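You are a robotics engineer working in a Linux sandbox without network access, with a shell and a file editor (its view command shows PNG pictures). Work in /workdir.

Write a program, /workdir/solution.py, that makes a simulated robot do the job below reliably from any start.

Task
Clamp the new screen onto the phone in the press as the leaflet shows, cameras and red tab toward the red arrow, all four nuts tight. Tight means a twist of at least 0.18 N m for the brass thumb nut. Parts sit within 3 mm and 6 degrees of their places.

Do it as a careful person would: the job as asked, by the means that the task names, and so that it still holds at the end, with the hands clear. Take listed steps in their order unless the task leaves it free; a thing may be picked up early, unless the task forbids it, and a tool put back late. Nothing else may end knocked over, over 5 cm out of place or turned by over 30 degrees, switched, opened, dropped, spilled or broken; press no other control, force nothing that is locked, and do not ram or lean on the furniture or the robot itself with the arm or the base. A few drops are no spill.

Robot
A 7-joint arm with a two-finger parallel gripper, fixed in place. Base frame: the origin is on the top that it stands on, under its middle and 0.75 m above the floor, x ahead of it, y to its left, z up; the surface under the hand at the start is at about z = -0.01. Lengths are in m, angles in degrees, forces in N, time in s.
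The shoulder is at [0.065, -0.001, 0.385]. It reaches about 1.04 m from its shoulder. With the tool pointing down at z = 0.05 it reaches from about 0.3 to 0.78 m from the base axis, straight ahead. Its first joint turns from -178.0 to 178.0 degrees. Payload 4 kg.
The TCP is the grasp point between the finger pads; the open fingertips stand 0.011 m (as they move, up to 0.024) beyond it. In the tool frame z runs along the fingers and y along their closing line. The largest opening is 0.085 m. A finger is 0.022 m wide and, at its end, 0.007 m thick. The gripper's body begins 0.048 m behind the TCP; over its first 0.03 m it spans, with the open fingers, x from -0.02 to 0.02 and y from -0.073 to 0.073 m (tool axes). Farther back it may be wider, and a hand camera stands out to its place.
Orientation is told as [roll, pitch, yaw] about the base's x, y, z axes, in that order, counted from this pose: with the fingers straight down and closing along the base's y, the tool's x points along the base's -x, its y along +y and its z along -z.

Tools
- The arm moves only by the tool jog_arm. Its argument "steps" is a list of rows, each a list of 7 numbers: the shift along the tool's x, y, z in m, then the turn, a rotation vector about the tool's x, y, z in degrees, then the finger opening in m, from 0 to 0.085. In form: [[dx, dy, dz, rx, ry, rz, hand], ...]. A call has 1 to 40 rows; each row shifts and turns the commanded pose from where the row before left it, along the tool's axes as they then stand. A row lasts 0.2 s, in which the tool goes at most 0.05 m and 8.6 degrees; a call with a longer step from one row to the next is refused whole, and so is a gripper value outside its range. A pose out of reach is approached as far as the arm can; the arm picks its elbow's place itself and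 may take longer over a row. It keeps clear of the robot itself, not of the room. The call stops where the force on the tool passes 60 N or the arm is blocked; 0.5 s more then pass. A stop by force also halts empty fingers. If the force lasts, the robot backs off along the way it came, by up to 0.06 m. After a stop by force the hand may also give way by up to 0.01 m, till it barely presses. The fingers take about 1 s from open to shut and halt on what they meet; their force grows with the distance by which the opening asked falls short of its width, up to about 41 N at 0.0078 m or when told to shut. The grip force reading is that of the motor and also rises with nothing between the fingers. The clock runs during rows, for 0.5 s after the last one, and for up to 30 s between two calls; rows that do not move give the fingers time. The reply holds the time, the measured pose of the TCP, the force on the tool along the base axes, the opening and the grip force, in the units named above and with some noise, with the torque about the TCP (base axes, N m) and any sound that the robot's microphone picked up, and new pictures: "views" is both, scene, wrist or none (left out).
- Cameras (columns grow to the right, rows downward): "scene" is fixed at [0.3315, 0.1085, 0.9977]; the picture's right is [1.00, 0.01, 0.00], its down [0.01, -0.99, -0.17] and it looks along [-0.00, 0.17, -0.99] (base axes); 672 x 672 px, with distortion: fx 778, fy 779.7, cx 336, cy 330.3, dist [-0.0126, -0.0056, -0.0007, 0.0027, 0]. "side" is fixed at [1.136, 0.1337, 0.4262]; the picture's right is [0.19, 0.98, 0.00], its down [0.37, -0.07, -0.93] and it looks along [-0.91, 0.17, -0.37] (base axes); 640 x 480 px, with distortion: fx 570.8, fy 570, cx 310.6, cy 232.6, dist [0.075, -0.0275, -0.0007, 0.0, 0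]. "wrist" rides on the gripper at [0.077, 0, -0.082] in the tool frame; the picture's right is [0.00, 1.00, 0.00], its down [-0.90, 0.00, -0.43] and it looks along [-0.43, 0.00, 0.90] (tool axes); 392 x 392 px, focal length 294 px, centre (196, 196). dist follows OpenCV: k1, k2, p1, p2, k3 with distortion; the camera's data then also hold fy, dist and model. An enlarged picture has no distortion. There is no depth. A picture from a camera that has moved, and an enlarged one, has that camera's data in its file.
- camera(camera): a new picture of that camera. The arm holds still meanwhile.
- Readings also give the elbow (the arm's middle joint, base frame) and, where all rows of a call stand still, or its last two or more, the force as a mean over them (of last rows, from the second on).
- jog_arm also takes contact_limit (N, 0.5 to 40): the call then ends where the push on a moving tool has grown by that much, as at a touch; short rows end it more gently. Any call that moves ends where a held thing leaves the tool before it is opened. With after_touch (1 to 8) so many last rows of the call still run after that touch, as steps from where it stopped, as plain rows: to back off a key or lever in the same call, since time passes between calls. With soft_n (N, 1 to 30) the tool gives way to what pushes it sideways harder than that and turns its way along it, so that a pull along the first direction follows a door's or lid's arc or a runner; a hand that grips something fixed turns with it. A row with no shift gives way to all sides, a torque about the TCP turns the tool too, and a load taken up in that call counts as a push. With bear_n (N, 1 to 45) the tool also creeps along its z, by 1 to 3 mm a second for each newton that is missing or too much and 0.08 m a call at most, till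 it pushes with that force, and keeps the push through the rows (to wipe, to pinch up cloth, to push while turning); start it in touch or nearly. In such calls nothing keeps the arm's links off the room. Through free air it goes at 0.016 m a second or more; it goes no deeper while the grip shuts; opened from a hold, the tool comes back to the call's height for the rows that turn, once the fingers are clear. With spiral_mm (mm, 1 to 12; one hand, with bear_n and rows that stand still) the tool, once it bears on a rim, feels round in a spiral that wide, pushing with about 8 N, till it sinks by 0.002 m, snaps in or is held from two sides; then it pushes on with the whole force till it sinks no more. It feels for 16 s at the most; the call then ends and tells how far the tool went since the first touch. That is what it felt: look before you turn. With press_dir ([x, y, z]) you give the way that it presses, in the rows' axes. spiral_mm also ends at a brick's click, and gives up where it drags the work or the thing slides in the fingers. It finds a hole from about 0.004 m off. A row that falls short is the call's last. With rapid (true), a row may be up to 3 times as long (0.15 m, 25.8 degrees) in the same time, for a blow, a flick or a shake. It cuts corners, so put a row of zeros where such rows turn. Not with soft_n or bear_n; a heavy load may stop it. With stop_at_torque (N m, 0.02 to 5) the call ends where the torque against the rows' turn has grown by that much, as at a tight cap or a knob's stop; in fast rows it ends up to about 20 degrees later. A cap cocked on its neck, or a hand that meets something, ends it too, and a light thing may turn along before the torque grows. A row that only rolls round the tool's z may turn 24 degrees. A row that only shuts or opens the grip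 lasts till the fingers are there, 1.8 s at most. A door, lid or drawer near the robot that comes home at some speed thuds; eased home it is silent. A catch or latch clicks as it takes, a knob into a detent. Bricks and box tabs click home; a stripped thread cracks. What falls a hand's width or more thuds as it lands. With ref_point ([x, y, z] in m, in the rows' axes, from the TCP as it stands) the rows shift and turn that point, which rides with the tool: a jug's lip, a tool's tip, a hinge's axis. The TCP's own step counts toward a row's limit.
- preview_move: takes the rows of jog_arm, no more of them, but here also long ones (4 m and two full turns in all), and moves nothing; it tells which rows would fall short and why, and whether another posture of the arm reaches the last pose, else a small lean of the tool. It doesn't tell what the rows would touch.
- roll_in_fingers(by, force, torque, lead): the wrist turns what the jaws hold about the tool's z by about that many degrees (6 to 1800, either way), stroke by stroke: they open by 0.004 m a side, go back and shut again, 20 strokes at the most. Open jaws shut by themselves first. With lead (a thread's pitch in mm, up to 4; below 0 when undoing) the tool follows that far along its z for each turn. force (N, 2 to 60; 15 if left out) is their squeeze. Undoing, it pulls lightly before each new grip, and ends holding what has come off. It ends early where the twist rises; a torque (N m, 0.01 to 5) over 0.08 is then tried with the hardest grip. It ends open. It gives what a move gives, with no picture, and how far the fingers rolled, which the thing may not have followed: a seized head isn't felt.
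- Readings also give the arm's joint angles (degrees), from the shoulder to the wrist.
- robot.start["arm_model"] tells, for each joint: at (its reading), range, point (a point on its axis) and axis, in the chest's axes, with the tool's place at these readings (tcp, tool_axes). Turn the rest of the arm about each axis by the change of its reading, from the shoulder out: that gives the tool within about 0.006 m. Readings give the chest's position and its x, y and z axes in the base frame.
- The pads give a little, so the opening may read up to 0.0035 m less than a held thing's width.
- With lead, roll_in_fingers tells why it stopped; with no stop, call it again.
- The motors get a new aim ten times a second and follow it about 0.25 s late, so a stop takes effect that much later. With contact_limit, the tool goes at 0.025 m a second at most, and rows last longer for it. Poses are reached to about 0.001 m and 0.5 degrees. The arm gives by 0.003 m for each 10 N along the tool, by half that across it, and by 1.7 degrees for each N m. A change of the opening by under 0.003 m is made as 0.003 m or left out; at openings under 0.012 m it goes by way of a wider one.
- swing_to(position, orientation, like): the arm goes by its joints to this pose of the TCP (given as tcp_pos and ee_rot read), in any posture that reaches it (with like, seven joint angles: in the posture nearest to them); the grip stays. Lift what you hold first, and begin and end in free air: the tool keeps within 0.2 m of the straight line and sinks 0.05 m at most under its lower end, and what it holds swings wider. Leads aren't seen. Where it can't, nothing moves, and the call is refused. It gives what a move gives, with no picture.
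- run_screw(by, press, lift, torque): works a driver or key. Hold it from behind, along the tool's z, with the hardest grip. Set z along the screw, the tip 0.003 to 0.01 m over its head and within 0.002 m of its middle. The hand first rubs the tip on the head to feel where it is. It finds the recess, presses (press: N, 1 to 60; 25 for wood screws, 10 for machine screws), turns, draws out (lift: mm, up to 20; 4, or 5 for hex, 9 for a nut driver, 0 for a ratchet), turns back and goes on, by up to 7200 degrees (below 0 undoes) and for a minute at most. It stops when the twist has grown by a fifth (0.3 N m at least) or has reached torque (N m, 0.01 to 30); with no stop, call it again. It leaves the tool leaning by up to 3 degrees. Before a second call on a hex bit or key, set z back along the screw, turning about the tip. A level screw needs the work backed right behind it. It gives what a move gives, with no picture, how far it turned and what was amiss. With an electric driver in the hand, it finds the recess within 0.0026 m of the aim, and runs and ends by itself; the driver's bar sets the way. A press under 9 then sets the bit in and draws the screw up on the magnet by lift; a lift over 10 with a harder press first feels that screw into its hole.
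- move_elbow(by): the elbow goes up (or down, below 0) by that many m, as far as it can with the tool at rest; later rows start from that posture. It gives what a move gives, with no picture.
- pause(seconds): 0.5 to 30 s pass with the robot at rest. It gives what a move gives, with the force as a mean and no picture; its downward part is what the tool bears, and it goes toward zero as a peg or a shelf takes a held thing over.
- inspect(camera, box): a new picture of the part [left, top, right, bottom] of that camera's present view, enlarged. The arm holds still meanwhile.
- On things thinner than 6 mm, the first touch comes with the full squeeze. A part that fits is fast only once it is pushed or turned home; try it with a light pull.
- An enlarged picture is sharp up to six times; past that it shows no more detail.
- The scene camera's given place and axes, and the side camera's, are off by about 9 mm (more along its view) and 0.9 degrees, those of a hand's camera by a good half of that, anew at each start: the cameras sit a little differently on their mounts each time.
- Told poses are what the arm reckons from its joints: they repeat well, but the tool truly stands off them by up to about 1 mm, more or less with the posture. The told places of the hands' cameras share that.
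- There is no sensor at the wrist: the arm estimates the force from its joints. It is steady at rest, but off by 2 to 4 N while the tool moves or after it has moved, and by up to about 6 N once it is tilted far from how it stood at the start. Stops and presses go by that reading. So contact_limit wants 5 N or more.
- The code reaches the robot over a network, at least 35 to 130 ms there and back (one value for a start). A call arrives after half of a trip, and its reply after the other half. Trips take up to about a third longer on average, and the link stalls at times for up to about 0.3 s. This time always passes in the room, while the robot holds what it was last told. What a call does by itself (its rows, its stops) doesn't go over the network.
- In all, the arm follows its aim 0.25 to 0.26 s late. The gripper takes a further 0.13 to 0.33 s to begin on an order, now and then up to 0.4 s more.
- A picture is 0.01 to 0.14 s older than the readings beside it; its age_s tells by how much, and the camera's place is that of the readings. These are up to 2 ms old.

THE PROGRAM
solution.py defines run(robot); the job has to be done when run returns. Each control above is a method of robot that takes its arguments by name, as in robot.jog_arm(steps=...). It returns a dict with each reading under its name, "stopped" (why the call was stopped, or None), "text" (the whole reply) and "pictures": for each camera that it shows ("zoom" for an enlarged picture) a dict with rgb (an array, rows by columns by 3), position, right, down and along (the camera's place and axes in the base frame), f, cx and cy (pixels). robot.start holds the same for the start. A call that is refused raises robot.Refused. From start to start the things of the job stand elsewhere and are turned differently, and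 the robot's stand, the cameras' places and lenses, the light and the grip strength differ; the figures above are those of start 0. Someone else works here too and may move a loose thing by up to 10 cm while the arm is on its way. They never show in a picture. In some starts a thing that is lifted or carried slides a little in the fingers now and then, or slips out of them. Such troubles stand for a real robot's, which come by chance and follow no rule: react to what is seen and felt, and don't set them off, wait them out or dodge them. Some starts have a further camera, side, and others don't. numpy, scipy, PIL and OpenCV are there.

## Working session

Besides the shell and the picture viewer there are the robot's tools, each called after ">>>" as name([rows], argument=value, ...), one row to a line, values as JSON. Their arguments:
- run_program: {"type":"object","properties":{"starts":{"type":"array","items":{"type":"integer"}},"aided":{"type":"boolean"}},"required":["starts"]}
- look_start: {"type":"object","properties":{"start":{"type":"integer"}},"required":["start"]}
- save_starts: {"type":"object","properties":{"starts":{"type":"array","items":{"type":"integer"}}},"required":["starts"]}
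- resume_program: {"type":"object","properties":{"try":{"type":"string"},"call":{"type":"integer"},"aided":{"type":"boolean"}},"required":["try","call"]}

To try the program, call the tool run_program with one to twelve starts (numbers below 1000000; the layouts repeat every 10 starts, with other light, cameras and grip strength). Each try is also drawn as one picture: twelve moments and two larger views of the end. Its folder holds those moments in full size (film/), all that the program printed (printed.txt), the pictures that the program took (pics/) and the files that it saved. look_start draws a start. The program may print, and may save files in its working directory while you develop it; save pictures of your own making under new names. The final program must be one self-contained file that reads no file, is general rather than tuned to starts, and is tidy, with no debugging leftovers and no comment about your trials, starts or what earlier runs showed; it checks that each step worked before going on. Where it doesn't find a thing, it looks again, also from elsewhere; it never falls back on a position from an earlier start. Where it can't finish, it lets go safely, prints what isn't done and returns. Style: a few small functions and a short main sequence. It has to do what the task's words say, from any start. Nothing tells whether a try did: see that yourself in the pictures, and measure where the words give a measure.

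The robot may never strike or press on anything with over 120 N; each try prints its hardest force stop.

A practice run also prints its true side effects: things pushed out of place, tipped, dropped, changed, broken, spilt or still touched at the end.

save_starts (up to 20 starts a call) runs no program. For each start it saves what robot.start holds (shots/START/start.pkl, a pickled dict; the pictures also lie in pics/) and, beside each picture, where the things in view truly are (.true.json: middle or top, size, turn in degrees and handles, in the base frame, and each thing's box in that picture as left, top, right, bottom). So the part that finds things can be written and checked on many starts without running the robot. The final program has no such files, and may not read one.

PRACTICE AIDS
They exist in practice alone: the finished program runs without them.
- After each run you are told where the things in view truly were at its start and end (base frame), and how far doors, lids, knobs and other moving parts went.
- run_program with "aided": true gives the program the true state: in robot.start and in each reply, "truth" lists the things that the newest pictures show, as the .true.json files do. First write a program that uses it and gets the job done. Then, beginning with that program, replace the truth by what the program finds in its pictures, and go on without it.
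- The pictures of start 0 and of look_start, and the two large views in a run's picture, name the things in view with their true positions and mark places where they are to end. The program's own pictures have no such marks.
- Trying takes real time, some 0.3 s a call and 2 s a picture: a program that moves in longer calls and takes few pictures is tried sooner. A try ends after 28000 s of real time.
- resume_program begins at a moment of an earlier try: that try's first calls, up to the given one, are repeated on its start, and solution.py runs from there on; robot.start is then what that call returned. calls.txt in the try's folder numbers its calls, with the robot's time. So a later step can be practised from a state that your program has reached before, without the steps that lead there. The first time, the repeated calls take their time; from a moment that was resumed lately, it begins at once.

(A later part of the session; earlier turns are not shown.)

>>> run_program(starts=[0], aided=true)

```text
start 0: the program ran to its end; ended at 1 s after 9 calls; force stops 0; side effects: none; picture: runs/002_start0/film.png
truly, at the start (base frame, m): black rubber cushion middle [0.134, 0.414, 0.003], turned -1.0 degrees; screenless phone middle [0.132, 0.322, 0.004], turned -1.0 degrees; new screen middle [0.13, 0.234, 0.002], turned -1.0 degrees; orange silicone pad middle [0.58, 0.198, 0.003], turned 9.0 degrees; pressure plate middle [0.566, 0.285, 0.005], turned 9.0 degrees; red clamp bar middle [0.553, 0.364, 0.005], turned 9.0 degrees; red clamp bar middle [0.545, 0.418, 0.005], turned 9.0 degrees; brass thumb nut middle [0.263, 0.461, -0.002], turned 42.0 degrees; brass thumb nut middle [0.419, 0.463, -0.002], turned -123.0 degrees; brass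 thumb nut middle [0.359, 0.181, -0.002], turned -174.0 degrees; brass thumb nut middle [0.318, 0.24, -0.002], turned -26.0 degrees; grey phone mat middle [0.132, 0.324, -0.005], turned -1.0 degrees; screen press leaflet middle [0.327, 0.619, 0.123], turned 2.0 degrees
truly, at the end (base frame, m): black rubber cushion middle [0.134, 0.414, 0.003], turned -1.0 degrees; screenless phone middle [0.132, 0.322, 0.004], turned -1.0 degrees; new screen middle [0.13, 0.234, 0.002], turned -1.0 degrees; orange silicone pad middle [0.58, 0.198, 0.003], turned 9.0 degrees; pressure plate middle [0.566, 0.285, 0.005], turned 9.0 degrees; red clamp bar middle [0.553, 0.364, 0.005], turned 9.0 degrees; red clamp bar middle [0.545, 0.418, 0.005], turned 9.0 degrees; brass thumb nut middle [0.263, 0.461, -0.002], turned 42.0 degrees; brass thumb nut middle [0.419, 0.463, -0.002], turned -123.0 degrees; brass thumb nut middle [0.359, 0.181, -0.002], turned -174.0 degrees; brass thumb nut middle [0.318, 0.24, -0.002], turned -26.0 degrees; grey phone mat middle [0.132, 0.324, -0.005], turned -1.0 degrees; screen press leaflet middle [0.327, 0.619, 0.123], turned 2.0 degrees
2, 3)} None
3.52 times; it has an f, cx and cy of its own
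{'position': array([0.3315, 0.1085, 0.9977]), 'right': array([0.9999, 0.014 , 0.    ]), 'down': array([ 0.0138, -0.9857, -0.1677]), 'along': array([-0.0024,  0.1677, -0.9858]), 'f': 2749.9, 'cx': -12.9, 'cy': 1201.7, 'age_s': 0.096, 'rgb': (672, 672, 3)} None
3.53 times; it has an f, cx and cy of its own
{'position': array([0.3315, 0.1085, 0.9977]), 'right': array([0.9999, 0.014 , 0.    ]), 'down': array([ 0.0138, -0.9857, -0.1677]), 'along': array([-0.0024,  0.1677, -0.9858]), 'f': 3485.4, 'cx': 251.0, 'cy': 538.5, 'age_s': 0.099, 'rgb': (672, 672, 3)} None
4.48 times; it has an f, cx and cy of its own
{'position': array([0.3315, 0.1085, 0.9977]), 'right': array([0.9999, 0.014 , 0.    ]), 'down': array([ 0.0138, -0.9857, -0.1677]), 'along': array([-0.0024,  0.1677, -0.9858]), 'f': 2489.4, 'cx': 788.4, 'cy': 416.7, 'age_s': 0.092, 'rgb': (672, 672, 3)} None
3.20 times; it has an f, cx and cy of its own
{'position': array([0.3315, 0.1085, 0.9977]), 'right': array([0.9999, 0.014 , 0.    ]), 'down': array([ 0.0138, -0.9857, -0.1677]), 'along': array([-0.0024,  0.1677, -0.9858]), 'f': 2095.7, 'cx': -172.7, 'cy': 349.9, 'age_s': 0.096, 'rgb': (672, 672, 3)} None
2.69 times; it has an f, cx and cy of its own
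{'position': array([1.136 , 0.1337, 0.4262]), 'right': array([0.1862, 0.9825, 0.    ]), 'down': array([ 0.3676, -0.0696, -0.9274]), 'along': array([-0.9112,  0.1726, -0.3741]), 'f': 2743.0, 'cx': 107.3, 'cy': -35.8, 'age_s': 0.058, 'rgb': (480, 640, 3)} None
4.81 times; it has an f, cx and cy of its own
{'position': array([1.136 , 0.1337, 0.4262]), 'right': array([0.1862, 0.9825, 0.    ]), 'down': array([ 0.3676, -0.0696, -0.9274]), 'along': array([-0.9112,  0.1726, -0.3741]), 'f': 1362.1, 'cx': 215.4, 'cy': -111.1, 'age_s': 0.051, 'rgb': (480, 640, 3)} None
2.39 times; it has an f, cx and cy of its own
{'position': array([1.136 , 0.1337, 0.4262]), 'right': array([0.1862, 0.9825, 0.    ]), 'down': array([ 0.3676, -0.0696, -0.9274]), 'along': array([-0.9112,  0.1726, -0.3741]), 'f': 2152.4, 'cx': 303.4, 'cy': 164.7, 'age_s': 0.055, 'rgb': (480, 640, 3)} None
3.77 times; it has an f, cx and cy of its own
{'position': array([1.136 , 0.1337, 0.4262]), 'right': array([0.1862, 0.9825, 0.    ]), 'down': array([ 0.3676, -0.0696, -0.9274]), 'along': array([-0.9112,  0.1726, -0.3741]), 'f': 1058.3, 'cx': 27.7, 'cy': 244.5, 'age_s': 0.048, 'rgb': (480, 640, 3)} None
1.85 times; it has an f, cx and cy of its own
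```

```bash
cd /workdir; ls -R runs/002_start0; cat runs/002_start0/calls.txt; head -c 3000 runs/002_start0/printed.txt
```

```text
runs/002_start0:
calls.txt
film
film.png
pics
printed.txt
solution.py

runs/002_start0/film:
00_0s.png
01_0s.png
02_0s.png
03_0s.png
04_0s.png
05_0s.png
06_1s.png
07_1s.png
08_1s.png
09_1s.png
10_1s.png
11_1s.png

runs/002_start0/pics:
000_scene.json
000_scene.png
000_side.json
000_side.png
000_wrist.json
000_wrist.png
001_zoom.json
001_zoom.png
002_zoom.json
002_zoom.png
003_zoom.json
003_zoom.png
004_zoom.json
004_zoom.png
005_zoom.json
005_zoom.png
006_zoom.json
006_zoom.png
007_zoom.json
007_zoom.png
008_zoom.json
008_zoom.png
009_zoom.json
009_zoom.png
1 0.1 s inspect
2 0.1 s inspect
3 0.2 s inspect
4 0.3 s inspect
5 0.3 s inspect
6 0.4 s inspect
7 0.4 s inspect
8 0.5 s inspect
9 0.6 s inspect
[{'name': 'black rubber cushion', 'centre': [0.134, 0.414, 0.003], 'size': [0.124, 0.058, 0.005], 'yaw': -1.0, 'tilt': 0, 'foot_top_z': [0.0, 0.005]}, {'name': 'screenless phone', 'centre': [0.132, 0.322, 0.004], 'size': [0.124, 0.058, 0.007], 'yaw': -1.0, 'tilt': 0, 'foot_top_z': [0.0, 0.007]}, {'name': 'new screen', 'centre': [0.13, 0.234, 0.002], 'size': [0.124, 0.058, 0.003], 'yaw': -1.0, 'tilt': 0, 'foot_top_z': [0.0, 0.003]}, {'name': 'orange silicone pad', 'centre': [0.58, 0.198, 0.003], 'size': [0.124, 0.058, 0.006], 'yaw': 9.0, 'tilt': 0, 'foot_top_z': [0.0, 0.006]}, {'name': 'pressure plate', 'centre': [0.566, 0.285, 0.005], 'size': [0.124, 0.058, 0.01], 'yaw': 9.0, 'tilt': 0, 'foot_top_z': [0.0, 0.01]}, {'name': 'red clamp bar', 'centre': [0.553, 0.364, 0.005], 'size': [0.118, 0.018, 0.01], 'yaw': 9.0, 'tilt': 0, 'foot_top_z': [0.0, 0.01]}, {'name': 'red clamp bar', 'centre': [0.545, 0.418, 0.005], 'size': [0.118, 0.018, 0.01], 'yaw':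 9.0, 'tilt': 0, 'foot_top_z': [0.0, 0.01]}, {'name': 'brass thumb nut', 'centre': [0.263, 0.461, -0.002], 'size': [0.026, 0.026, 0.016], 'yaw': 42.0, 'tilt': 0, 'foot_top_z': [-0.01, 0.006]}, {'name': 'brass thumb nut', 'centre': [0.419, 0.463, -0.002], 'size': [0.026, 0.026, 0.016], 'yaw': -123.0, 'tilt': 0, 'foot_top_z': [-0.01, 0.006]}, {'name': 'brass thumb nut', 'centre': [0.359, 0.181, -0.002], 'size': [0.026, 0.026, 0.016], 'yaw': -174.0, 'tilt': 0, 'foot_top_z': [-0.01, 0.006]}, {'name': 'brass thumb nut', 'centre': [0.318, 0.24, -0.002], 'size': [0.026, 0.026, 0.016], 'yaw': -26.0, 'tilt': 0, 'foot_top_z': [-0.01, 0.006]}, {'name': 'grey phone mat', 'centre': [0.132, 0.324, -0.005], 'size': [0.144, 0.264, 0.01], 'yaw': -1.0, 'tilt': 0, 'foot_top_z': [-0.01, 0.0]}, {'name': 'screen press leaflet', 'centre': [0.327, 0.619, 0.123], 'size': [0.42, 0.193, 0.265], 'yaw': 2.0, 'tilt': 0, 'foot_top_z': [-0.01, 0.255]}]
{'position': array([0.3315, 0.1085, 0.9977]), 'right': array([0.9999, 0.014 , 0.    ]), 'down': array([ 0.0138, -0.9857, -0.1677]), 'along': array([-0.0024,  0.1677, -0.9858]), 'f': 2735.7, 'cx': 622.9, 'cy': 1198.6, 'age_s': 0.092, 'rgb': (672, 672, 3)} None
3.52 times; it has an f, cx and cy of its own
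{'position': array([0.3315, 0.1085, 0.9977]), 'right': array([0.9999, 0.014 , 0.    ]), 'down': array([ 0.0138, -0.9857, -0.1677]), 'along': array([-0.0024,  0.1677, -0.9858]), 'f': 2749.9, 'cx': -12.9, 'cy': 1201.7, 'age_s': 0.096, 'rgb': (672, 672, 3)} None
3.53 times; it has an f, cx and cy of its own
{'position': array([0.3315, 0.1085, 0.9977]), 'right': array([0.9999, 0.014 , 0.    ]), 'down': array([ 0.0138, -0.9857, -0.1677]), 'along': array([-0.0024,  0.1677, -0.9858]), 'f': 3485.4, 'cx': 251.0, 'cy': 538.5, 'age_s': 0.099, 'rgb': (672, 672, 3)} None
4.48 times; it has an f, cx and cy of its own
{'position': array([0.3315, 0.1085, 0.9977]), 'right': array([0.9999, 0.014 , 0.    ]), 'down': array([ 0.0138, -0.9857, -0.1677]), 'along': array([-0.0024,  0.1677, -0.9858]), 'f': 2489.4,
```

View /workdir/runs/002_start0/film.png

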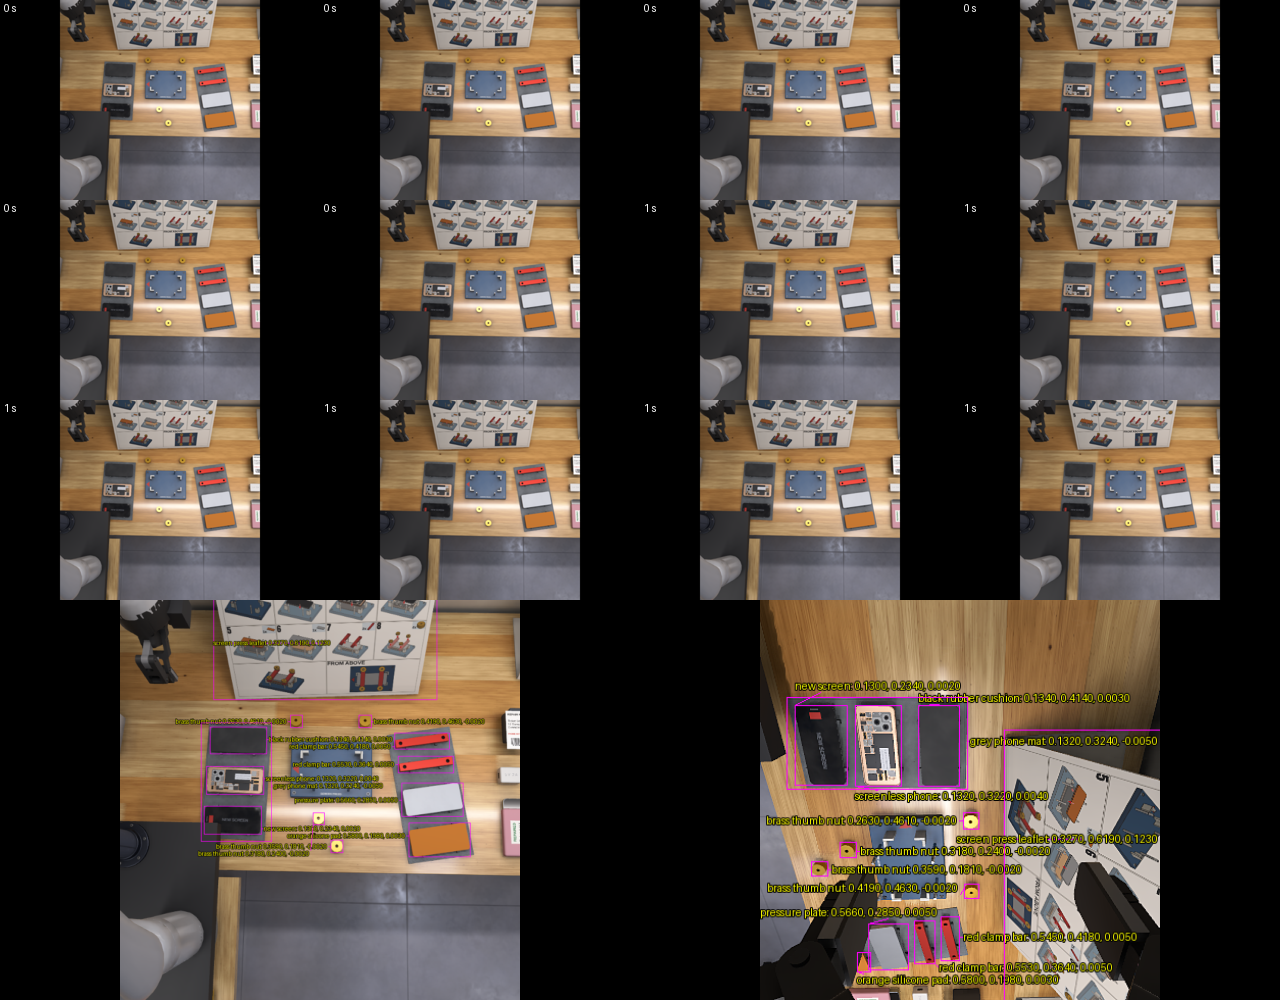

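```bash
cd /workdir; python3 -c "
import numpy as np
from PIL import Image
L=lambda n:np.array(Image.open(f'runs/002_start0/pics/00{n}_zoom.png').convert('RGB'))
Image.fromarray(np.vstack([np.hstack([L(1),L(2)])])).save('v/a.png')
Image.fromarray(np.vstack([np.hstack([L(3),L(4),L(5)])])).save('v/b.png')
Image.fromarray(np.vstack([np.hstack([L(6),L(7)]),np.hstack([L(8),L(9)])])).save('v/c.png')
"
```

```text
(no output)
```

View /workdir/v/a.png

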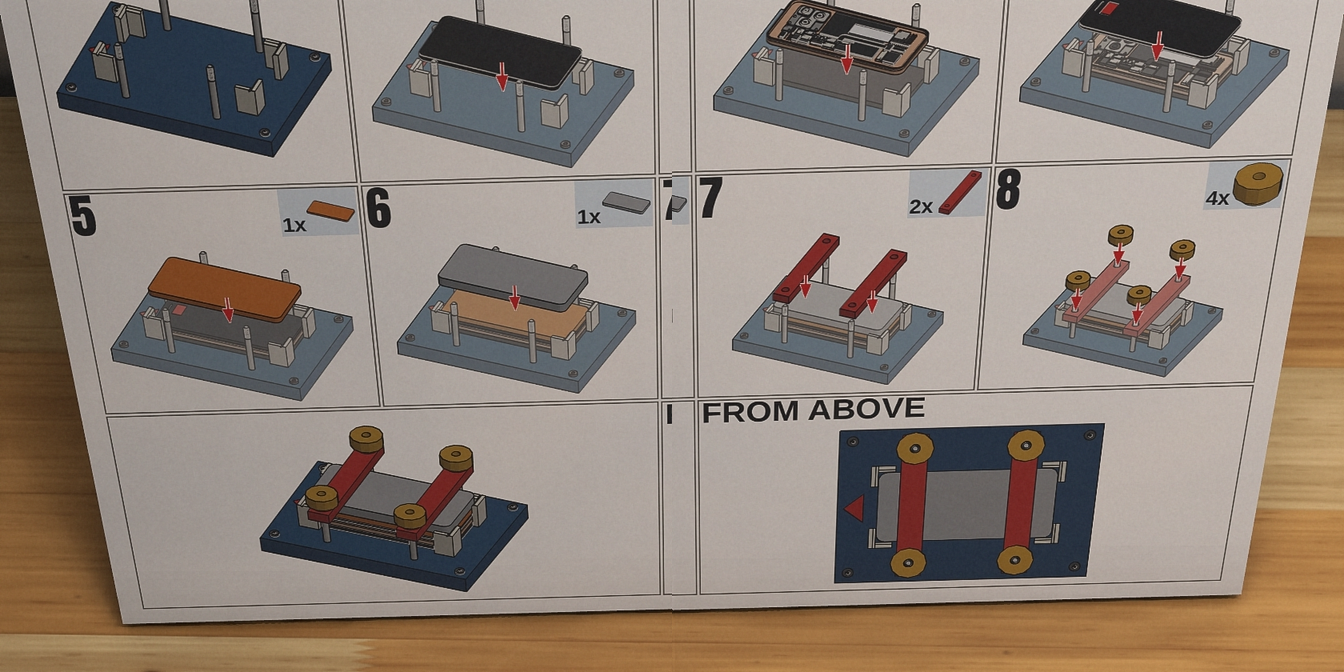

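View /workdir/v/b.png

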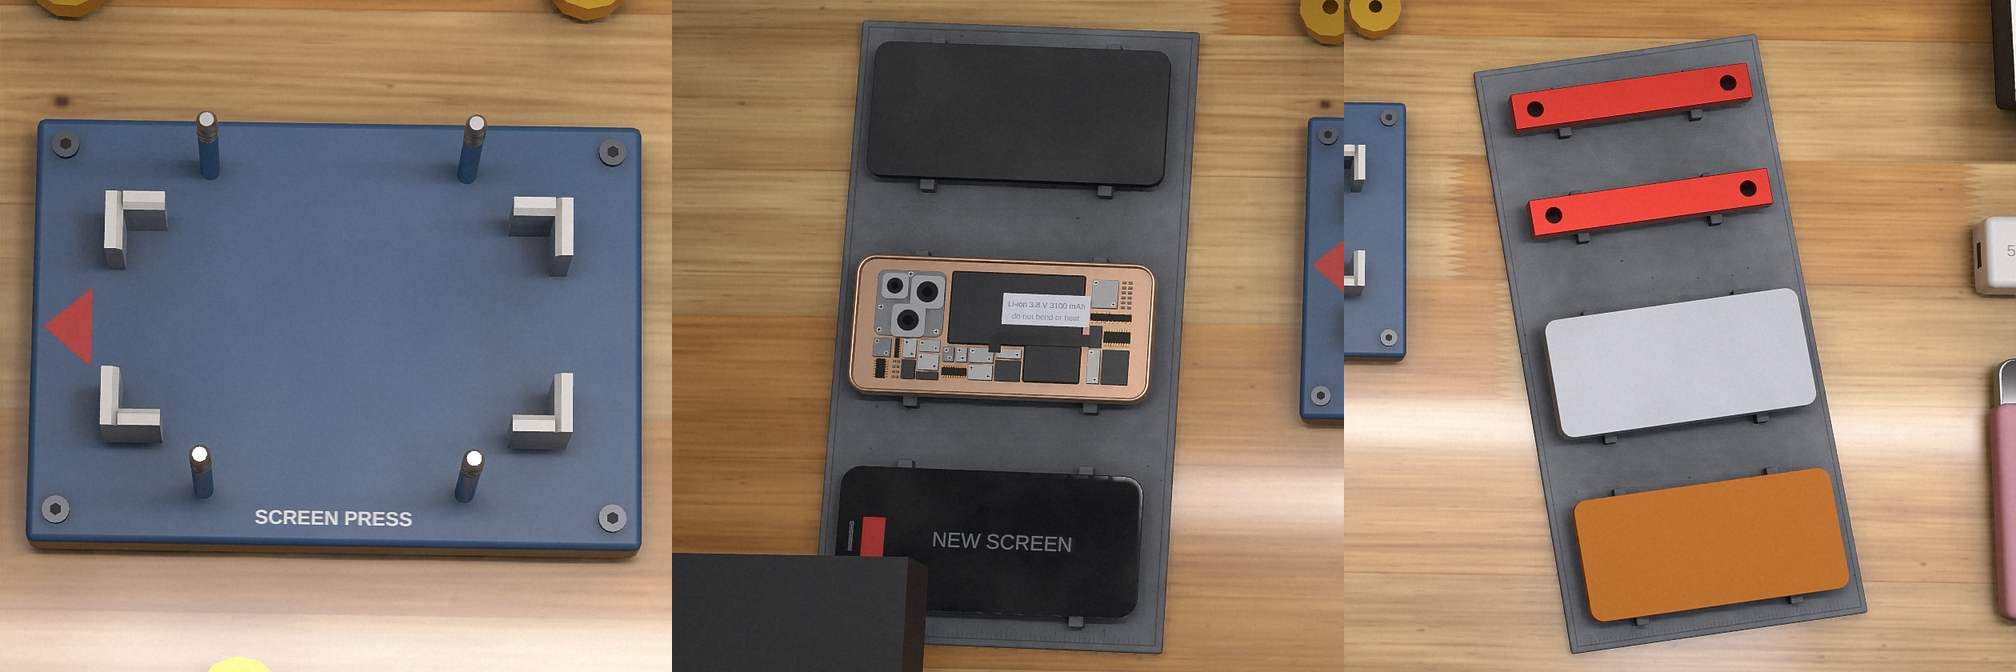

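View /workdir/v/c.png

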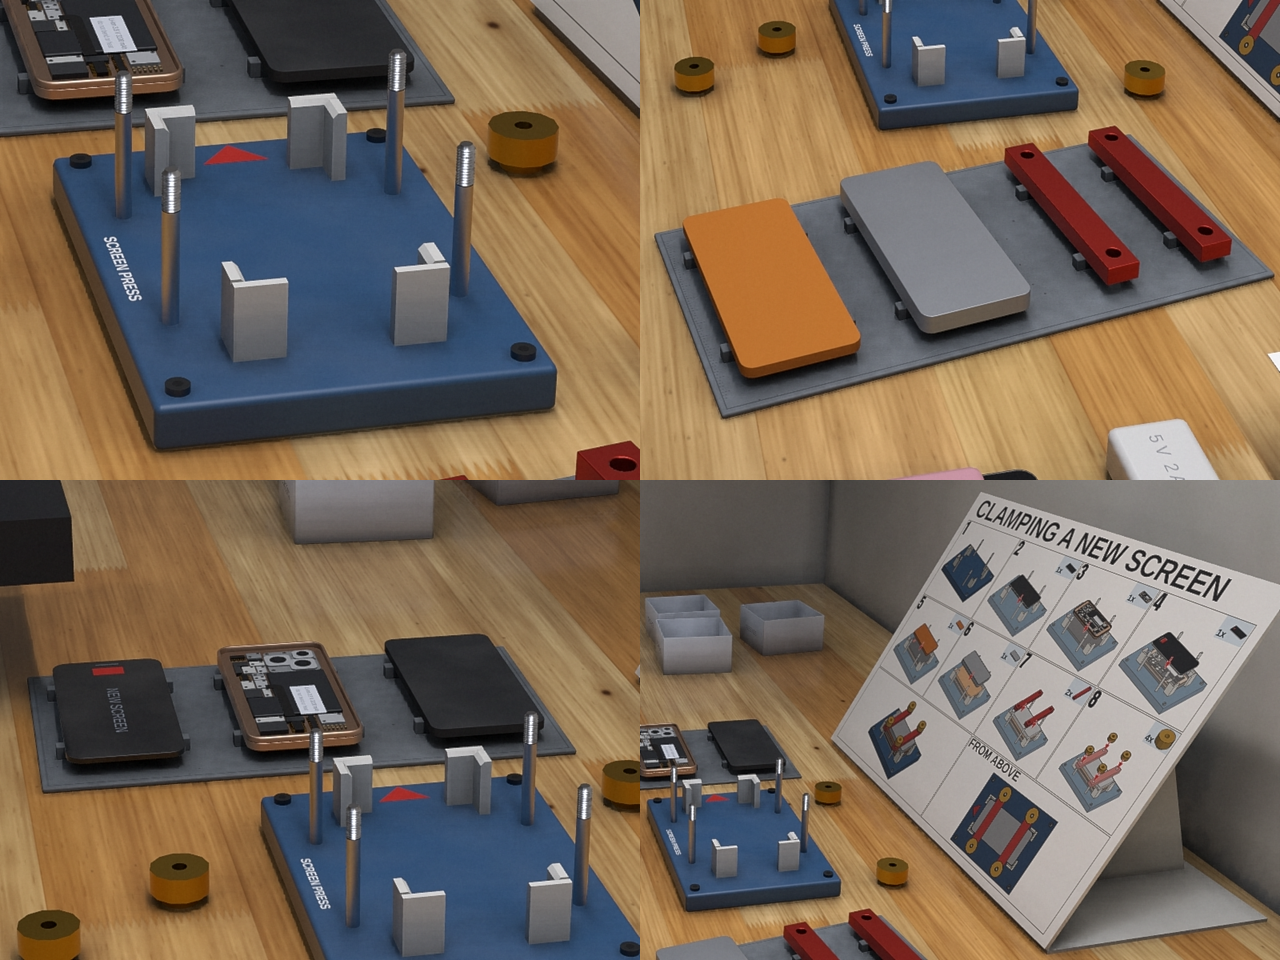

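```bash
cd /workdir; cat > dev.py <<'EOF'
import pickle, json, numpy as np, cv2
from PIL import Image
def start(i): return pickle.load(open(f'/workdir/shots/{i}/start.pkl','rb'))
def truth(i):
    out=[]
    for c in ('scene','wrist','side'):
        try:
            for t in json.load(open(f'/workdir/shots/{i}/pics/000_{c}.true.json'))['things']:
                if not any(o['name']==t['name'] and o['centre']==t['centre'] for o in out): out.append(t)
        except FileNotFoundError: pass
    return out
def load(path):
    p={k:(np.array(v) if isinstance(v,list) else v) for k,v in json.load(open(path[:-4]+'.json')).items()}
    p['rgb']=np.array(Image.open(path).convert('RGB')); return p
def ray(p,uv):
    K=np.array([[p['f'],0,p['cx']],[0,p.get('fy',p['f']),p['cy']],[0,0,1.]])
    n=cv2.undistortPoints(np.array([[uv]],float),K,np.array(p.get('dist',np.zeros(5)),float))[0,0]
    d=n[0]*p['right']+n[1]*p['down']+p['along']; return d/np.linalg.norm(d)
def tri(obs):
    A=np.zeros((3,3));b=np.zeros(3)
    for p,uv in obs:
        d=ray(p,uv);M=np.eye(3)-np.outer(d,d);A+=M;b+=M@p['position']
    return np.linalg.solve(A,b)
def hit(p,uv,z):
    d=ray(p,uv);return p['position']+d*(z-p['position'][2])/d[2]
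def grid(ims,cols,path,scale=1):
    h=max(i.shape[0] for i in ims);w=max(i.shape[1] for i in ims)
    rows=(len(ims)+cols-1)//cols
    G=np.zeros((rows*h,cols*w,3),np.uint8)
    for k,i in enumerate(ims):
        if i.ndim==2: i=np.dstack([i]*3)
        G[k//cols*h:k//cols*h+i.shape[0],k%cols*w:k%cols*w+i.shape[1]]=i
    if scale!=1: G=cv2.resize(G,None,fx=scale,fy=scale,interpolation=cv2.INTER_AREA)
    Image.fromarray(G).save(path)
EOF
python3 -c "
from dev import *
grid([start(i)['pictures']['side']['rgb'] for i in [0,1,2,3,4,5,6,7,8]],3,'v/a.png')
s=start(0)['pictures']
print(tri([(s['scene'],(168,375)),(s['side'],(249,200))]))
print(tri([(s['scene'],(5,411)),(s['side'],(222,174))]))
"
```

```text
[0.13214077 0.20772877 0.08762894]
[-0.05884801  0.1648396   0.08506192]
```

View /workdir/v/a.png

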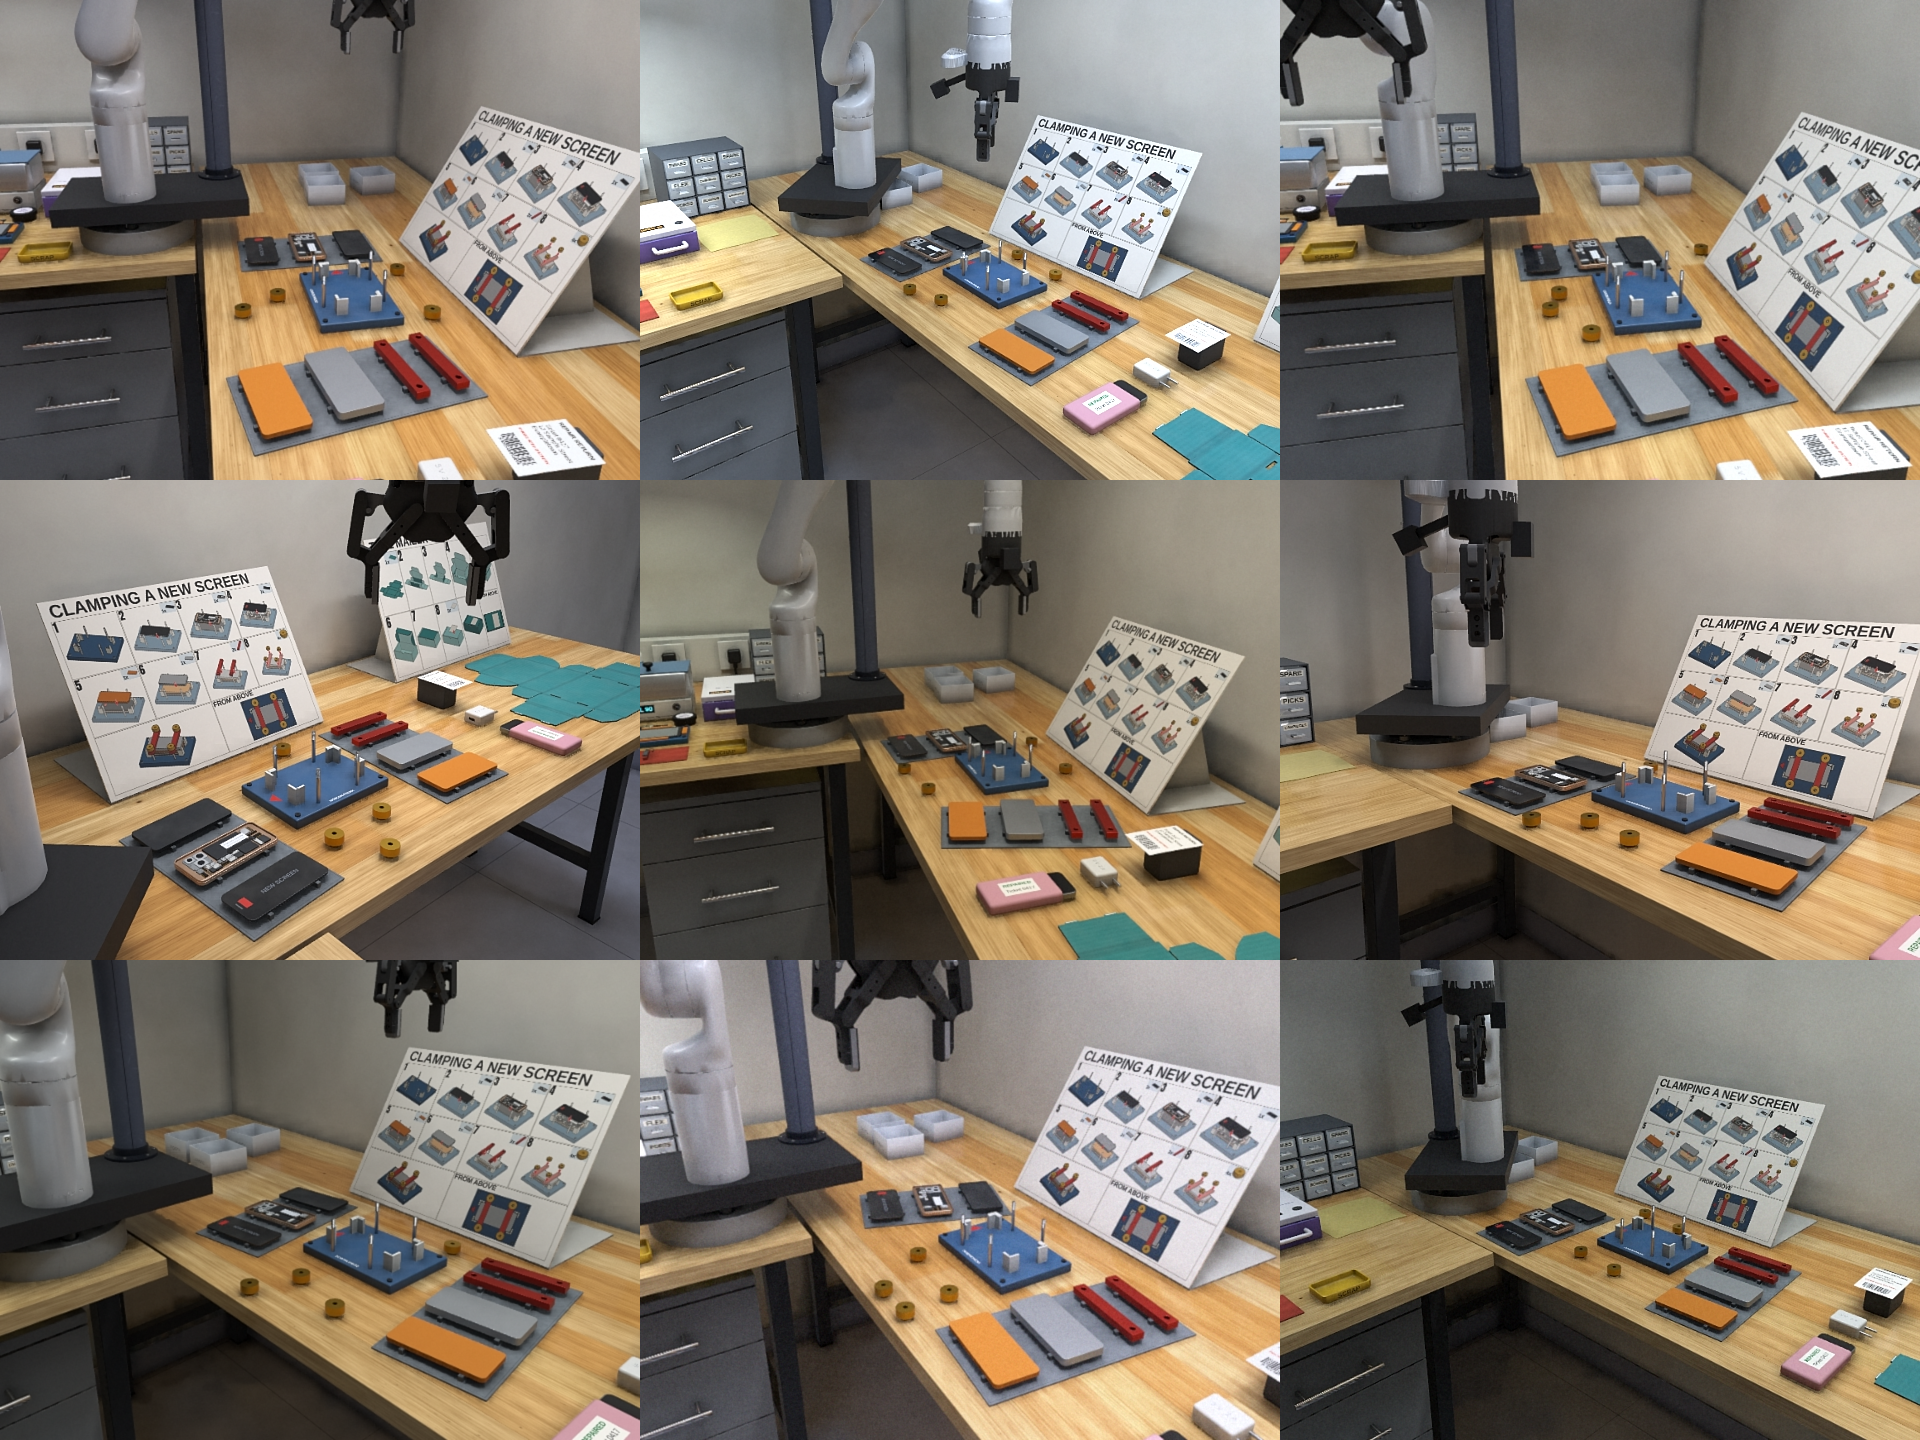

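```bash
cd /workdir; python3 -c "
from dev import *
s=start(0)['pictures']
print(hit(s['scene'],(355,285),0.005))
for i,pts in [(8,[(243,237),(124,232),(266,73)]),(0,[(168,375)]),(2,[(272,476)]),(7,[(225,484)]),(11,[(209,205),(70,195),(232,12)]),(9,[(118,376)]),(5,[(261,158),(143,132)]),(4,[(203,290),(54,460)]),(6,[(137,348),(72,665)])]:
  for z in (0.09,0.1):
    print(i,z,[hit(start(i)['pictures']['scene'],p,z).round(3)[:2] for p in pts])
"
cat > solution.py <<'EOF'
import numpy as np, pickle
from scipy.spatial.transform import Rotation as Rot
DOWN=np.diag([-1.,1,-1])
def wrap(a): return (a+180)%360-180
def pose(r): return np.array(r['tcp_pos']), Rot.from_euler('xyz',r['ee_rot'],degrees=True).as_matrix()@DOWN
def orient(head,pitch=0,roll=0):
    return Rot.from_euler('z',head-180,degrees=True).as_matrix()@DOWN@Rot.from_euler('yx',[pitch,roll],degrees=True).as_matrix()
def heading(R): return np.degrees(np.arctan2(R[1,0],R[0,0]))
class Arm:
    def __init__(s,robot):
        s.robot=robot; s.last=robot.start; s.p,s.R=pose(s.last); s.hand=0.085
    def rows(s,p,R,step=0.04,turn=8):
        az=lambda q: np.degrees(np.arctan2(q[1],q[0]-0.06))
        h0,h1=heading(s.R),heading(R)
        dh=wrap(h1-az(p))-wrap(h0-az(s.p))+az(p)-az(s.p)
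        Rz=lambda a: Rot.from_euler('z',a,degrees=True).as_matrix()
        rest=Rot.from_matrix((Rz(dh)@s.R).T@R).as_rotvec()
        n=int(max(1,np.ceil(np.linalg.norm(p-s.p)/step),np.ceil((abs(dh)+np.degrees(np.linalg.norm(rest)))/turn)))
        out=[];p0,R0=s.p,s.R
        for k in range(1,n+1):
            pk=s.p+(p-s.p)*k/n; Rk=Rz(dh*k/n)@s.R@Rot.from_rotvec(rest*k/n).as_matrix()
            out.append([*(R0.T@(pk-p0)),*Rot.from_matrix(R0.T@Rk).as_rotvec(degrees=True),s.hand]); p0,R0=pk,Rk
        return [[float(x) for x in r] for r in out]
    def go(s,p,R,views='none',**kw):
        p=np.array(p,float); rows=s.rows(p,R)
        for i in range(0,len(rows),40):
            s.last=s.robot.jog_arm(steps=rows[i:i+40],views=views,**kw)
        s.p,s.R=p,R
        q,Q=pose(s.last)
        print('go',p.round(4),'err mm',((q-p)*1e3).round(1),'deg',Rot.from_matrix(Q@R.T).as_rotvec(degrees=True).round(2),s.last['stopped'],s.last['joint angles'],s.last['wrist_force'],s.last['clock'])
def run(robot):
    a=Arm(robot); c=np.array([0.354,0.338,0.005])
    a.go([c[0],c[1],0.33],orient(0))
    print(a.last['text'])
    for head,pitch,roll,h in [(0,0,0,0.2),(90,0,0,0.2),(-60,0,0,0.2),(170,0,0,0.2),(0,0,0,0.12),(0,20,0,0.18),(0,0,20,0.18),(0,0,-20,0.18),(0,-15,0,0.18)]:
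        R=orient(head,pitch,roll)
        d=R@np.array([-np.sin(np.radians(17)),0,np.cos(np.radians(17))])
        cam=c-d*(h+0.082)
        a.go(cam-R@np.array([0.077,0,-0.082]),R)
        r=robot.camera(camera='wrist'); print(r['text'], r['pictures']['wrist']['position'])
        r=robot.inspect(camera='wrist',box=[60,20,330,290])
        r=robot.pause(seconds=0.5); print(r['tcp_pos'],r['ee_rot'],r['wrist_force'])
    a.go([0.2,0.33,0.2],orient(0))
    for x in (0.13,0.14,0.15,0.16,0.17,0.18):
        a.hand=0.068
        rows=a.rows(np.array([x,0.234,0.2]),orient(-1),step=0.5,turn=90)+[[0,0,0.02,0,0,0,0.068]]*9
        r=robot.preview_move(steps=rows); print(x,r)
EOF
```

```text
[0.35306435 0.33763926 0.005     ]
8 0.09 [array([ 0.123, -0.156]), array([-0.076, -0.163]), array([0.114, 0.206])]
8 0.1 [array([ 0.126, -0.162]), array([-0.072, -0.169]), array([0.116, 0.195])]
0 0.09 [array([0.133, 0.207])]
0 0.1 [array([0.135, 0.206])]
2 0.09 [array([0.125, 0.2  ])]
2 0.1 [array([0.124, 0.199])]
7 0.09 [array([0.121, 0.213])]
7 0.1 [array([0.122, 0.212])]
11 0.09 [array([ 0.13 , -0.124]), array([-0.084, -0.118]), array([0.122, 0.25 ])]
11 0.1 [array([ 0.132, -0.129]), array([-0.079, -0.124]), array([0.124, 0.24 ])]
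9 0.09 [array([ 0.138, -0.143])]
9 0.1 [array([ 0.14 , -0.146])]
5 0.09 [array([ 0.112, -0.087]), array([-0.093, -0.102])]
5 0.1 [array([ 0.115, -0.093]), array([-0.087, -0.107])]
4 0.09 [array([0.105, 0.212]), array([ 0.106, -0.116])]
4 0.1 [array([0.109, 0.21 ]), array([ 0.111, -0.115])]
6 0.09 [array([0.121, 0.205]), array([ 0.118, -0.14 ])]
6 0.1 [array([0.124, 0.205]), array([ 0.12 , -0.136])]
```

>>> run_program(starts=[0])

```text
start 0: the program ran to its end; ended at 44 s after 44 calls; force stops 0; side effects: none; picture: runs/003_start0/film.png
truly, at the start (base frame, m): black rubber cushion middle [0.134, 0.414, 0.003], turned -1.0 degrees; screenless phone middle [0.132, 0.322, 0.004], turned -1.0 degrees; new screen middle [0.13, 0.234, 0.002], turned -1.0 degrees; orange silicone pad middle [0.58, 0.198, 0.003], turned 9.0 degrees; pressure plate middle [0.566, 0.285, 0.005], turned 9.0 degrees; red clamp bar middle [0.553, 0.364, 0.005], turned 9.0 degrees; red clamp bar middle [0.545, 0.418, 0.005], turned 9.0 degrees; brass thumb nut middle [0.263, 0.461, -0.002], turned 42.0 degrees; brass thumb nut middle [0.419, 0.463, -0.002], turned -123.0 degrees; brass thumb nut middle [0.359, 0.181, -0.002], turned -174.0 degrees; brass thumb nut middle [0.318, 0.24, -0.002], turned -26.0 degrees; grey phone mat middle [0.132, 0.324, -0.005], turned -1.0 degrees; screen press leaflet middle [0.327, 0.619, 0.123], turned 2.0 degrees
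truly, at the end (base frame, m): black rubber cushion middle [0.134, 0.414, 0.003], turned -1.0 degrees; screenless phone middle [0.132, 0.322, 0.004], turned -1.0 degrees; new screen middle [0.13, 0.234, 0.002], turned -1.0 degrees; orange silicone pad middle [0.58, 0.198, 0.003], turned 9.0 degrees; pressure plate middle [0.566, 0.285, 0.005], turned 9.0 degrees; red clamp bar middle [0.553, 0.364, 0.005], turned 9.0 degrees; red clamp bar middle [0.545, 0.418, 0.005], turned 9.0 degrees; brass thumb nut middle [0.263, 0.461, -0.002], turned 42.0 degrees; brass thumb nut middle [0.419, 0.463, -0.002], turned -123.0 degrees; brass thumb nut middle [0.359, 0.181, -0.002], turned -174.0 degrees; brass thumb nut middle [0.318, 0.24, -0.002], turned -26.0 degrees; grey phone mat middle [0.132, 0.324, -0.005], turned -1.0 degrees; screen press leaflet middle [0.327, 0.619, 0.123], turned 2.0 degrees; grey press parts mat middle [0.563, 0.301, -0.005], turned 9.0 degrees; screen box middle [-0.18, 0.425, 0.015], turned -4.0 degrees
 0.   0.2 -0.1] None [101.9, 40.5, 47.8, 123.1, -32.4, 20.8, -34.6] [1.1, 0.1, -0.8] 32.2
taken [0.3407 0.3389 0.2649]
[0.2963, 0.3384, 0.1618] [0.2, 19.8, -180.0] [1.2, -0.1, -0.3]
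go [0.3536 0.2804 0.1634] err mm [ 0.3 -0.4 -1.3] deg [-0.2 -0.2  0.1] None [31.2, 31.6, 0.7, 125.8, -56.0, 21.0, 22.1] [0.6, 2.0, -0.6] 35.1
taken [0.4305 0.2531 0.2388]
[0.3538, 0.28, 0.1617] [-19.8, 0.1, -180.0] [0.7, 2.0, -0.2]
go [0.3536 0.3956 0.1634] err mm [ 0.6 -0.3 -1. ] deg [-0.  -0.1 -0.1] None [78.5, 56.1, 37.6, 76.4, -18.8, 72.0, -42.2] [2.3, 0.1, -1.3] 38.2
taken [0.4307 0.4238 0.2391]
[0.3539, 0.3954, 0.1623] [20.0, 0.1, 179.9] [2.5, 0.4, -1.6]
go [0.3972 0.338  0.1679] err mm [ 0.5  0.5 -1. ] deg [ 0.39 -0.2   0.1 ] None [54.3, 47.9, 26.7, 87.0, -30.9, 65.3, -16.0] [1.5, 0.8, 0.8] 40.9
taken [0.4924 0.3382 0.2263]
[0.3975, 0.3382, 0.1671] [-0.2, -14.7, -180.0] [1.1, 1.2, 0.6]
go [0.2  0.33 0.2 ] err mm [-0.1  0.2 -1. ] deg [ 0.3 -0.3 -0.2] None [92.1, 27.3, 33.8, 121.2, -24.4, 37.8, -41.9] [1.7, 0.7, -0.1] 43.6
0.13 {'stopped': None, 'text': "would fall short: row 6, 7, 8, 9, 10 (row 6: the arm would meet the robot's body; short by 0.016 m and 0.0 degrees; no clear posture reaches the last pose from here; it does with the tool turned by [-10.0, 11.0, 0.0] degrees about the base axes)", 'would fall short': "row 6, 7, 8, 9, 10 (row 6: the arm would meet the robot's body; short by 0.016 m and 0.0 degrees; no clear posture reaches the last pose from here; it does with the tool turned by [-10.0, 11.0, 0.0] degrees about the base axes)", 'pictures': {}}
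0.14 {'stopped': None, 'text': "would fall short: row 9, 10 (row 9: the arm would meet the robot's body; short by 0.005 m and 0.0 degrees; no clear posture reaches the last pose from here; it does with the tool turned by [-15.0, 0.0, 0.0] degrees about the base axes)", 'would fall short': "row 9, 10 (row 9: the arm would meet the robot's body; short by 0.005 m and 0.0 degrees; no clear posture reaches the last pose from here; it does with the tool turned by [-15.0, 0.0, 0.0] degrees about the base axes)", 'pictures': {}}
0.15 {'stopped': None, 'text': 'every row is in reach', 'every row is in reach': '', 'pictures': {}}
0.16 {'stopped': None, 'text': 'every row is in reach', 'every row is in reach': '', 'pictures': {}}
0.17 {'stopped': None, 'text': 'every row is in reach', 'every row is in reach': '', 'pictures': {}}
0.18 {'stopped': None, 'text': 'every row is in reach', 'every row is in reach': '', 'pictures': {}}
```

```bash
cd /workdir; head -50 runs/003_start0/printed.txt; ls runs/003_start0/pics | grep png | tr '\n' ' '; python3 -c "
from dev import *
import glob
grid([load(f)['rgb'] for f in sorted(glob.glob('runs/003_start0/pics/*wrist.png'))[1:]],3,'v/a.png')
grid([load(f)['rgb'] for f in sorted(glob.glob('runs/003_start0/pics/*zoom.png'))],3,'v/b.png')
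"
```

```text
go [0.354 0.338 0.33 ] err mm [ 0.2 -0.1 -0.7] deg [ 0.2  0.1 -0.1] None [75.6, 25.6, 39.6, 93.5, -17.7, 67.1, -32.0] [-1.0, 0.0, -1.1] 5.2
clock: 5.2
tcp_pos: [0.3542, 0.3379, 0.3293]
ee_rot: [-0.2, -0.1, 179.9]
wrist_force: [-1.0, 0.0, -1.1]
ft_torque: [-0.2, -0.17, -0.03]
width: 0.0852
gripper_force: 0.1
joint angles: [75.6, 25.6, 39.6, 93.5, -17.7, 67.1, -32.0]
elbow: [0.113, 0.1778, 0.763]
joints allow a turn about the tool's z of: [190.0, -280.0]
chest position: [0.0, -0.0001, 0.3848]
chest axes: [[1.0, 0.0, 0.0], [0.0, 1.0, 0.0], [0.0, 0.0, 1.0]]
go [0.3594 0.338  0.1927] err mm [ 0.3  0.  -1.3] deg [ 0.1  0.1 -0. ] None [70.4, 37.4, 33.5, 103.7, -27.4, 47.2, -23.2] [1.0, 0.2, -0.2] 6.5
taken [0.4364 0.3379 0.2727]
[0.3594, 0.3375, 0.1921] [-0.2, 0.0, -180.0] [1.1, 0.4, -0.3]
go [0.354  0.3434 0.1927] err mm [ 0.   0.6 -0.4] deg [-0.1  0.2  0.2] None [54.7, 34.6, 8.0, 102.6, -6.6, 43.5, 46.9] [1.5, 0.9, -1.0] 10.7
taken [0.3538 0.4211 0.2729]
[0.3538, 0.3437, 0.1921] [-0.3, -0.2, -90.0] [0.6, 1.1, -1.3]
go [0.3567 0.3333 0.1927] err mm [ 0.1 -0.2 -0.7] deg [ 0.1  -0.17  0.1 ] None [79.9, 41.3, 49.3, 105.3, -39.5, 52.0, -71.9] [-0.1, 1.6, -0.1] 16.2
taken [0.3948 0.2672 0.2734]
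[0.3567, 0.3333, 0.1919] [-0.2, 0.0, 120.3] [0.1, 1.4, 0.0]
go [0.3486 0.3389 0.1927] err mm [ 0.1 -0.5 -1.3] deg [ 0.1  -0.02  0.1 ] None [39.6, 34.9, -14.3, 103.7, 11.9, 42.8, 109.9] [1.1, 1.3, -1.0] 23.7
taken [0.2733 0.3517 0.2732]
[0.3494, 0.3385, 0.1919] [0.1, 0.0, -10.1] [1.3, 1.5, -1.0]
go [0.3361 0.338  0.1162] err mm [ 0.2 -0.2 -1. ] deg [ 0.2  0.3 -0.2] None [70.9, 44.9, 30.7, 109.4, -38.1, 36.4, -15.9] [0.5, 0.8, 0.5] 29.8
taken [0.4135 0.3376 0.1961]
[0.3363, 0.3378, 0.1152] [-0.3, -0.2, -180.0] [0.4, 1.1, 0.4]
go [0.296  0.338  0.1633] err mm [ 0.4  0.2 -1. ] deg [ 0.   0.2 -0.1] None [101.9, 40.5, 47.8, 123.1, -32.4, 20.8, -34.6] [1.1, 0.1, -0.8] 32.2
taken [0.3407 0.3389 0.2649]
[0.2963, 0.3384, 0.1618] [0.2, 19.8, -180.0] [1.2, -0.1, -0.3]
go [0.3536 0.2804 0.1634] err mm [ 0.3 -0.4 -1.3] deg [-0.2 -0.2  0.1] None [31.2, 31.6, 0.7, 125.8, -56.0, 21.0, 22.1] [0.6, 2.0, -0.6] 35.1
taken [0.4305 0.2531 0.2388]
[0.3538, 0.28, 0.1617] [-19.8, 0.1, -180.0] [0.7, 2.0, -0.2]
go [0.3536 0.3956 0.1634] err mm [ 0.6 -0.3 -1. ] deg [-0.  -0.1 -0.1] None [78.5, 56.1, 37.6, 76.4, -18.8, 72.0, -42.2] [2.3, 0.1, -1.3] 38.2
taken [0.4307 0.4238 0.2391]
[0.3539, 0.3954, 0.1623] [20.0, 0.1, 179.9] [2.5, 0.4, -1.6]
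go [0.3972 0.338  0.1679] err mm [ 0.5  0.5 -1. ] deg [ 0.39 -0.2   0.1 ] None [54.3, 47.9, 26.7, 87.0, -30.9, 65.3, -16.0] [1.5, 0.8, 0.8] 40.9
taken [0.4924 0.3382 0.2263]
[0.3975, 0.3382, 0.1671] [-0.2, -14.7, -180.0] [1.1, 1.2, 0.6]
go [0.2  0.33 0.2 ] err mm [-0.1  0.2 -1. ] deg [ 0.3 -0.3 -0.2] None [92.1, 27.3, 33.8, 121.2, -24.4, 37.8, -41.9] [1.7, 0.7, -0.1] 43.6
0.13 {'stopped': None, 'text': "would fall short: row 6, 7, 8, 9, 10 (row 6: the arm would meet the robot's body; short by 0.016 m and 0.0 degrees; no clear posture reaches the last pose from here; it does with the tool turned by [-10.0, 11.0, 0.0] degrees about the base axes)", 'would fall short': "row 6, 7, 8, 9, 10 (row 6: the arm would meet the robot's body; short by 0.016 m and 0.0 degrees; no clear posture reaches the last pose from here; it does with the tool turned by [-10.0, 11.0, 0.0] degrees about the base axes)", 'pictures': {}}
0.14 {'stopped': None, 'text': "would fall short: row 9, 10 (row 9: the arm would meet the robot's body; short by 0.005 m and 0.0 degrees; no clear posture reaches the last pose from here; it does with the tool turned by [-15.0, 0.0, 0.0] degrees about the base axes)", 'would fall short': "row 9, 10 (row 9: the arm would meet the robot's body; short by 0.005 m and 0.0 degrees; no clear posture reaches the last pose from here; it does with the tool turned by [-15.0, 0.0, 0.0] degrees about the base axes)", 'pictures': {}}
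0.15 {'stopped': None, 'text': 'every row is in reach', 'every row is in reach': '', 'pictures': {}}
0.16 {'stopped': None, 'text': 'every row is in reach', 'every row is in reach': '', 'pictures': {}}
0.17 {'stopped': None, 'text': 'every row is in reach', 'every row is in reach': '', 'pictures': {}}
0.18 {'stopped': None, 'text': 'every row is in reach', 'every row is in reach': '', 'pictures': {}}
000_scene.png 000_side.png 000_wrist.png 004_wrist.png 005_zoom.png 009_wrist.png 010_zoom.png 014_wrist.png 015_zoom.png 019_wrist.png 020_zoom.png 024_wrist.png 025_zoom.png 028_wrist.png 029_zoom.png 033_wrist.png 034_zoom.png 037_wrist.png 038_zoom.png 042_wrist.png 043_zoom.png 
```

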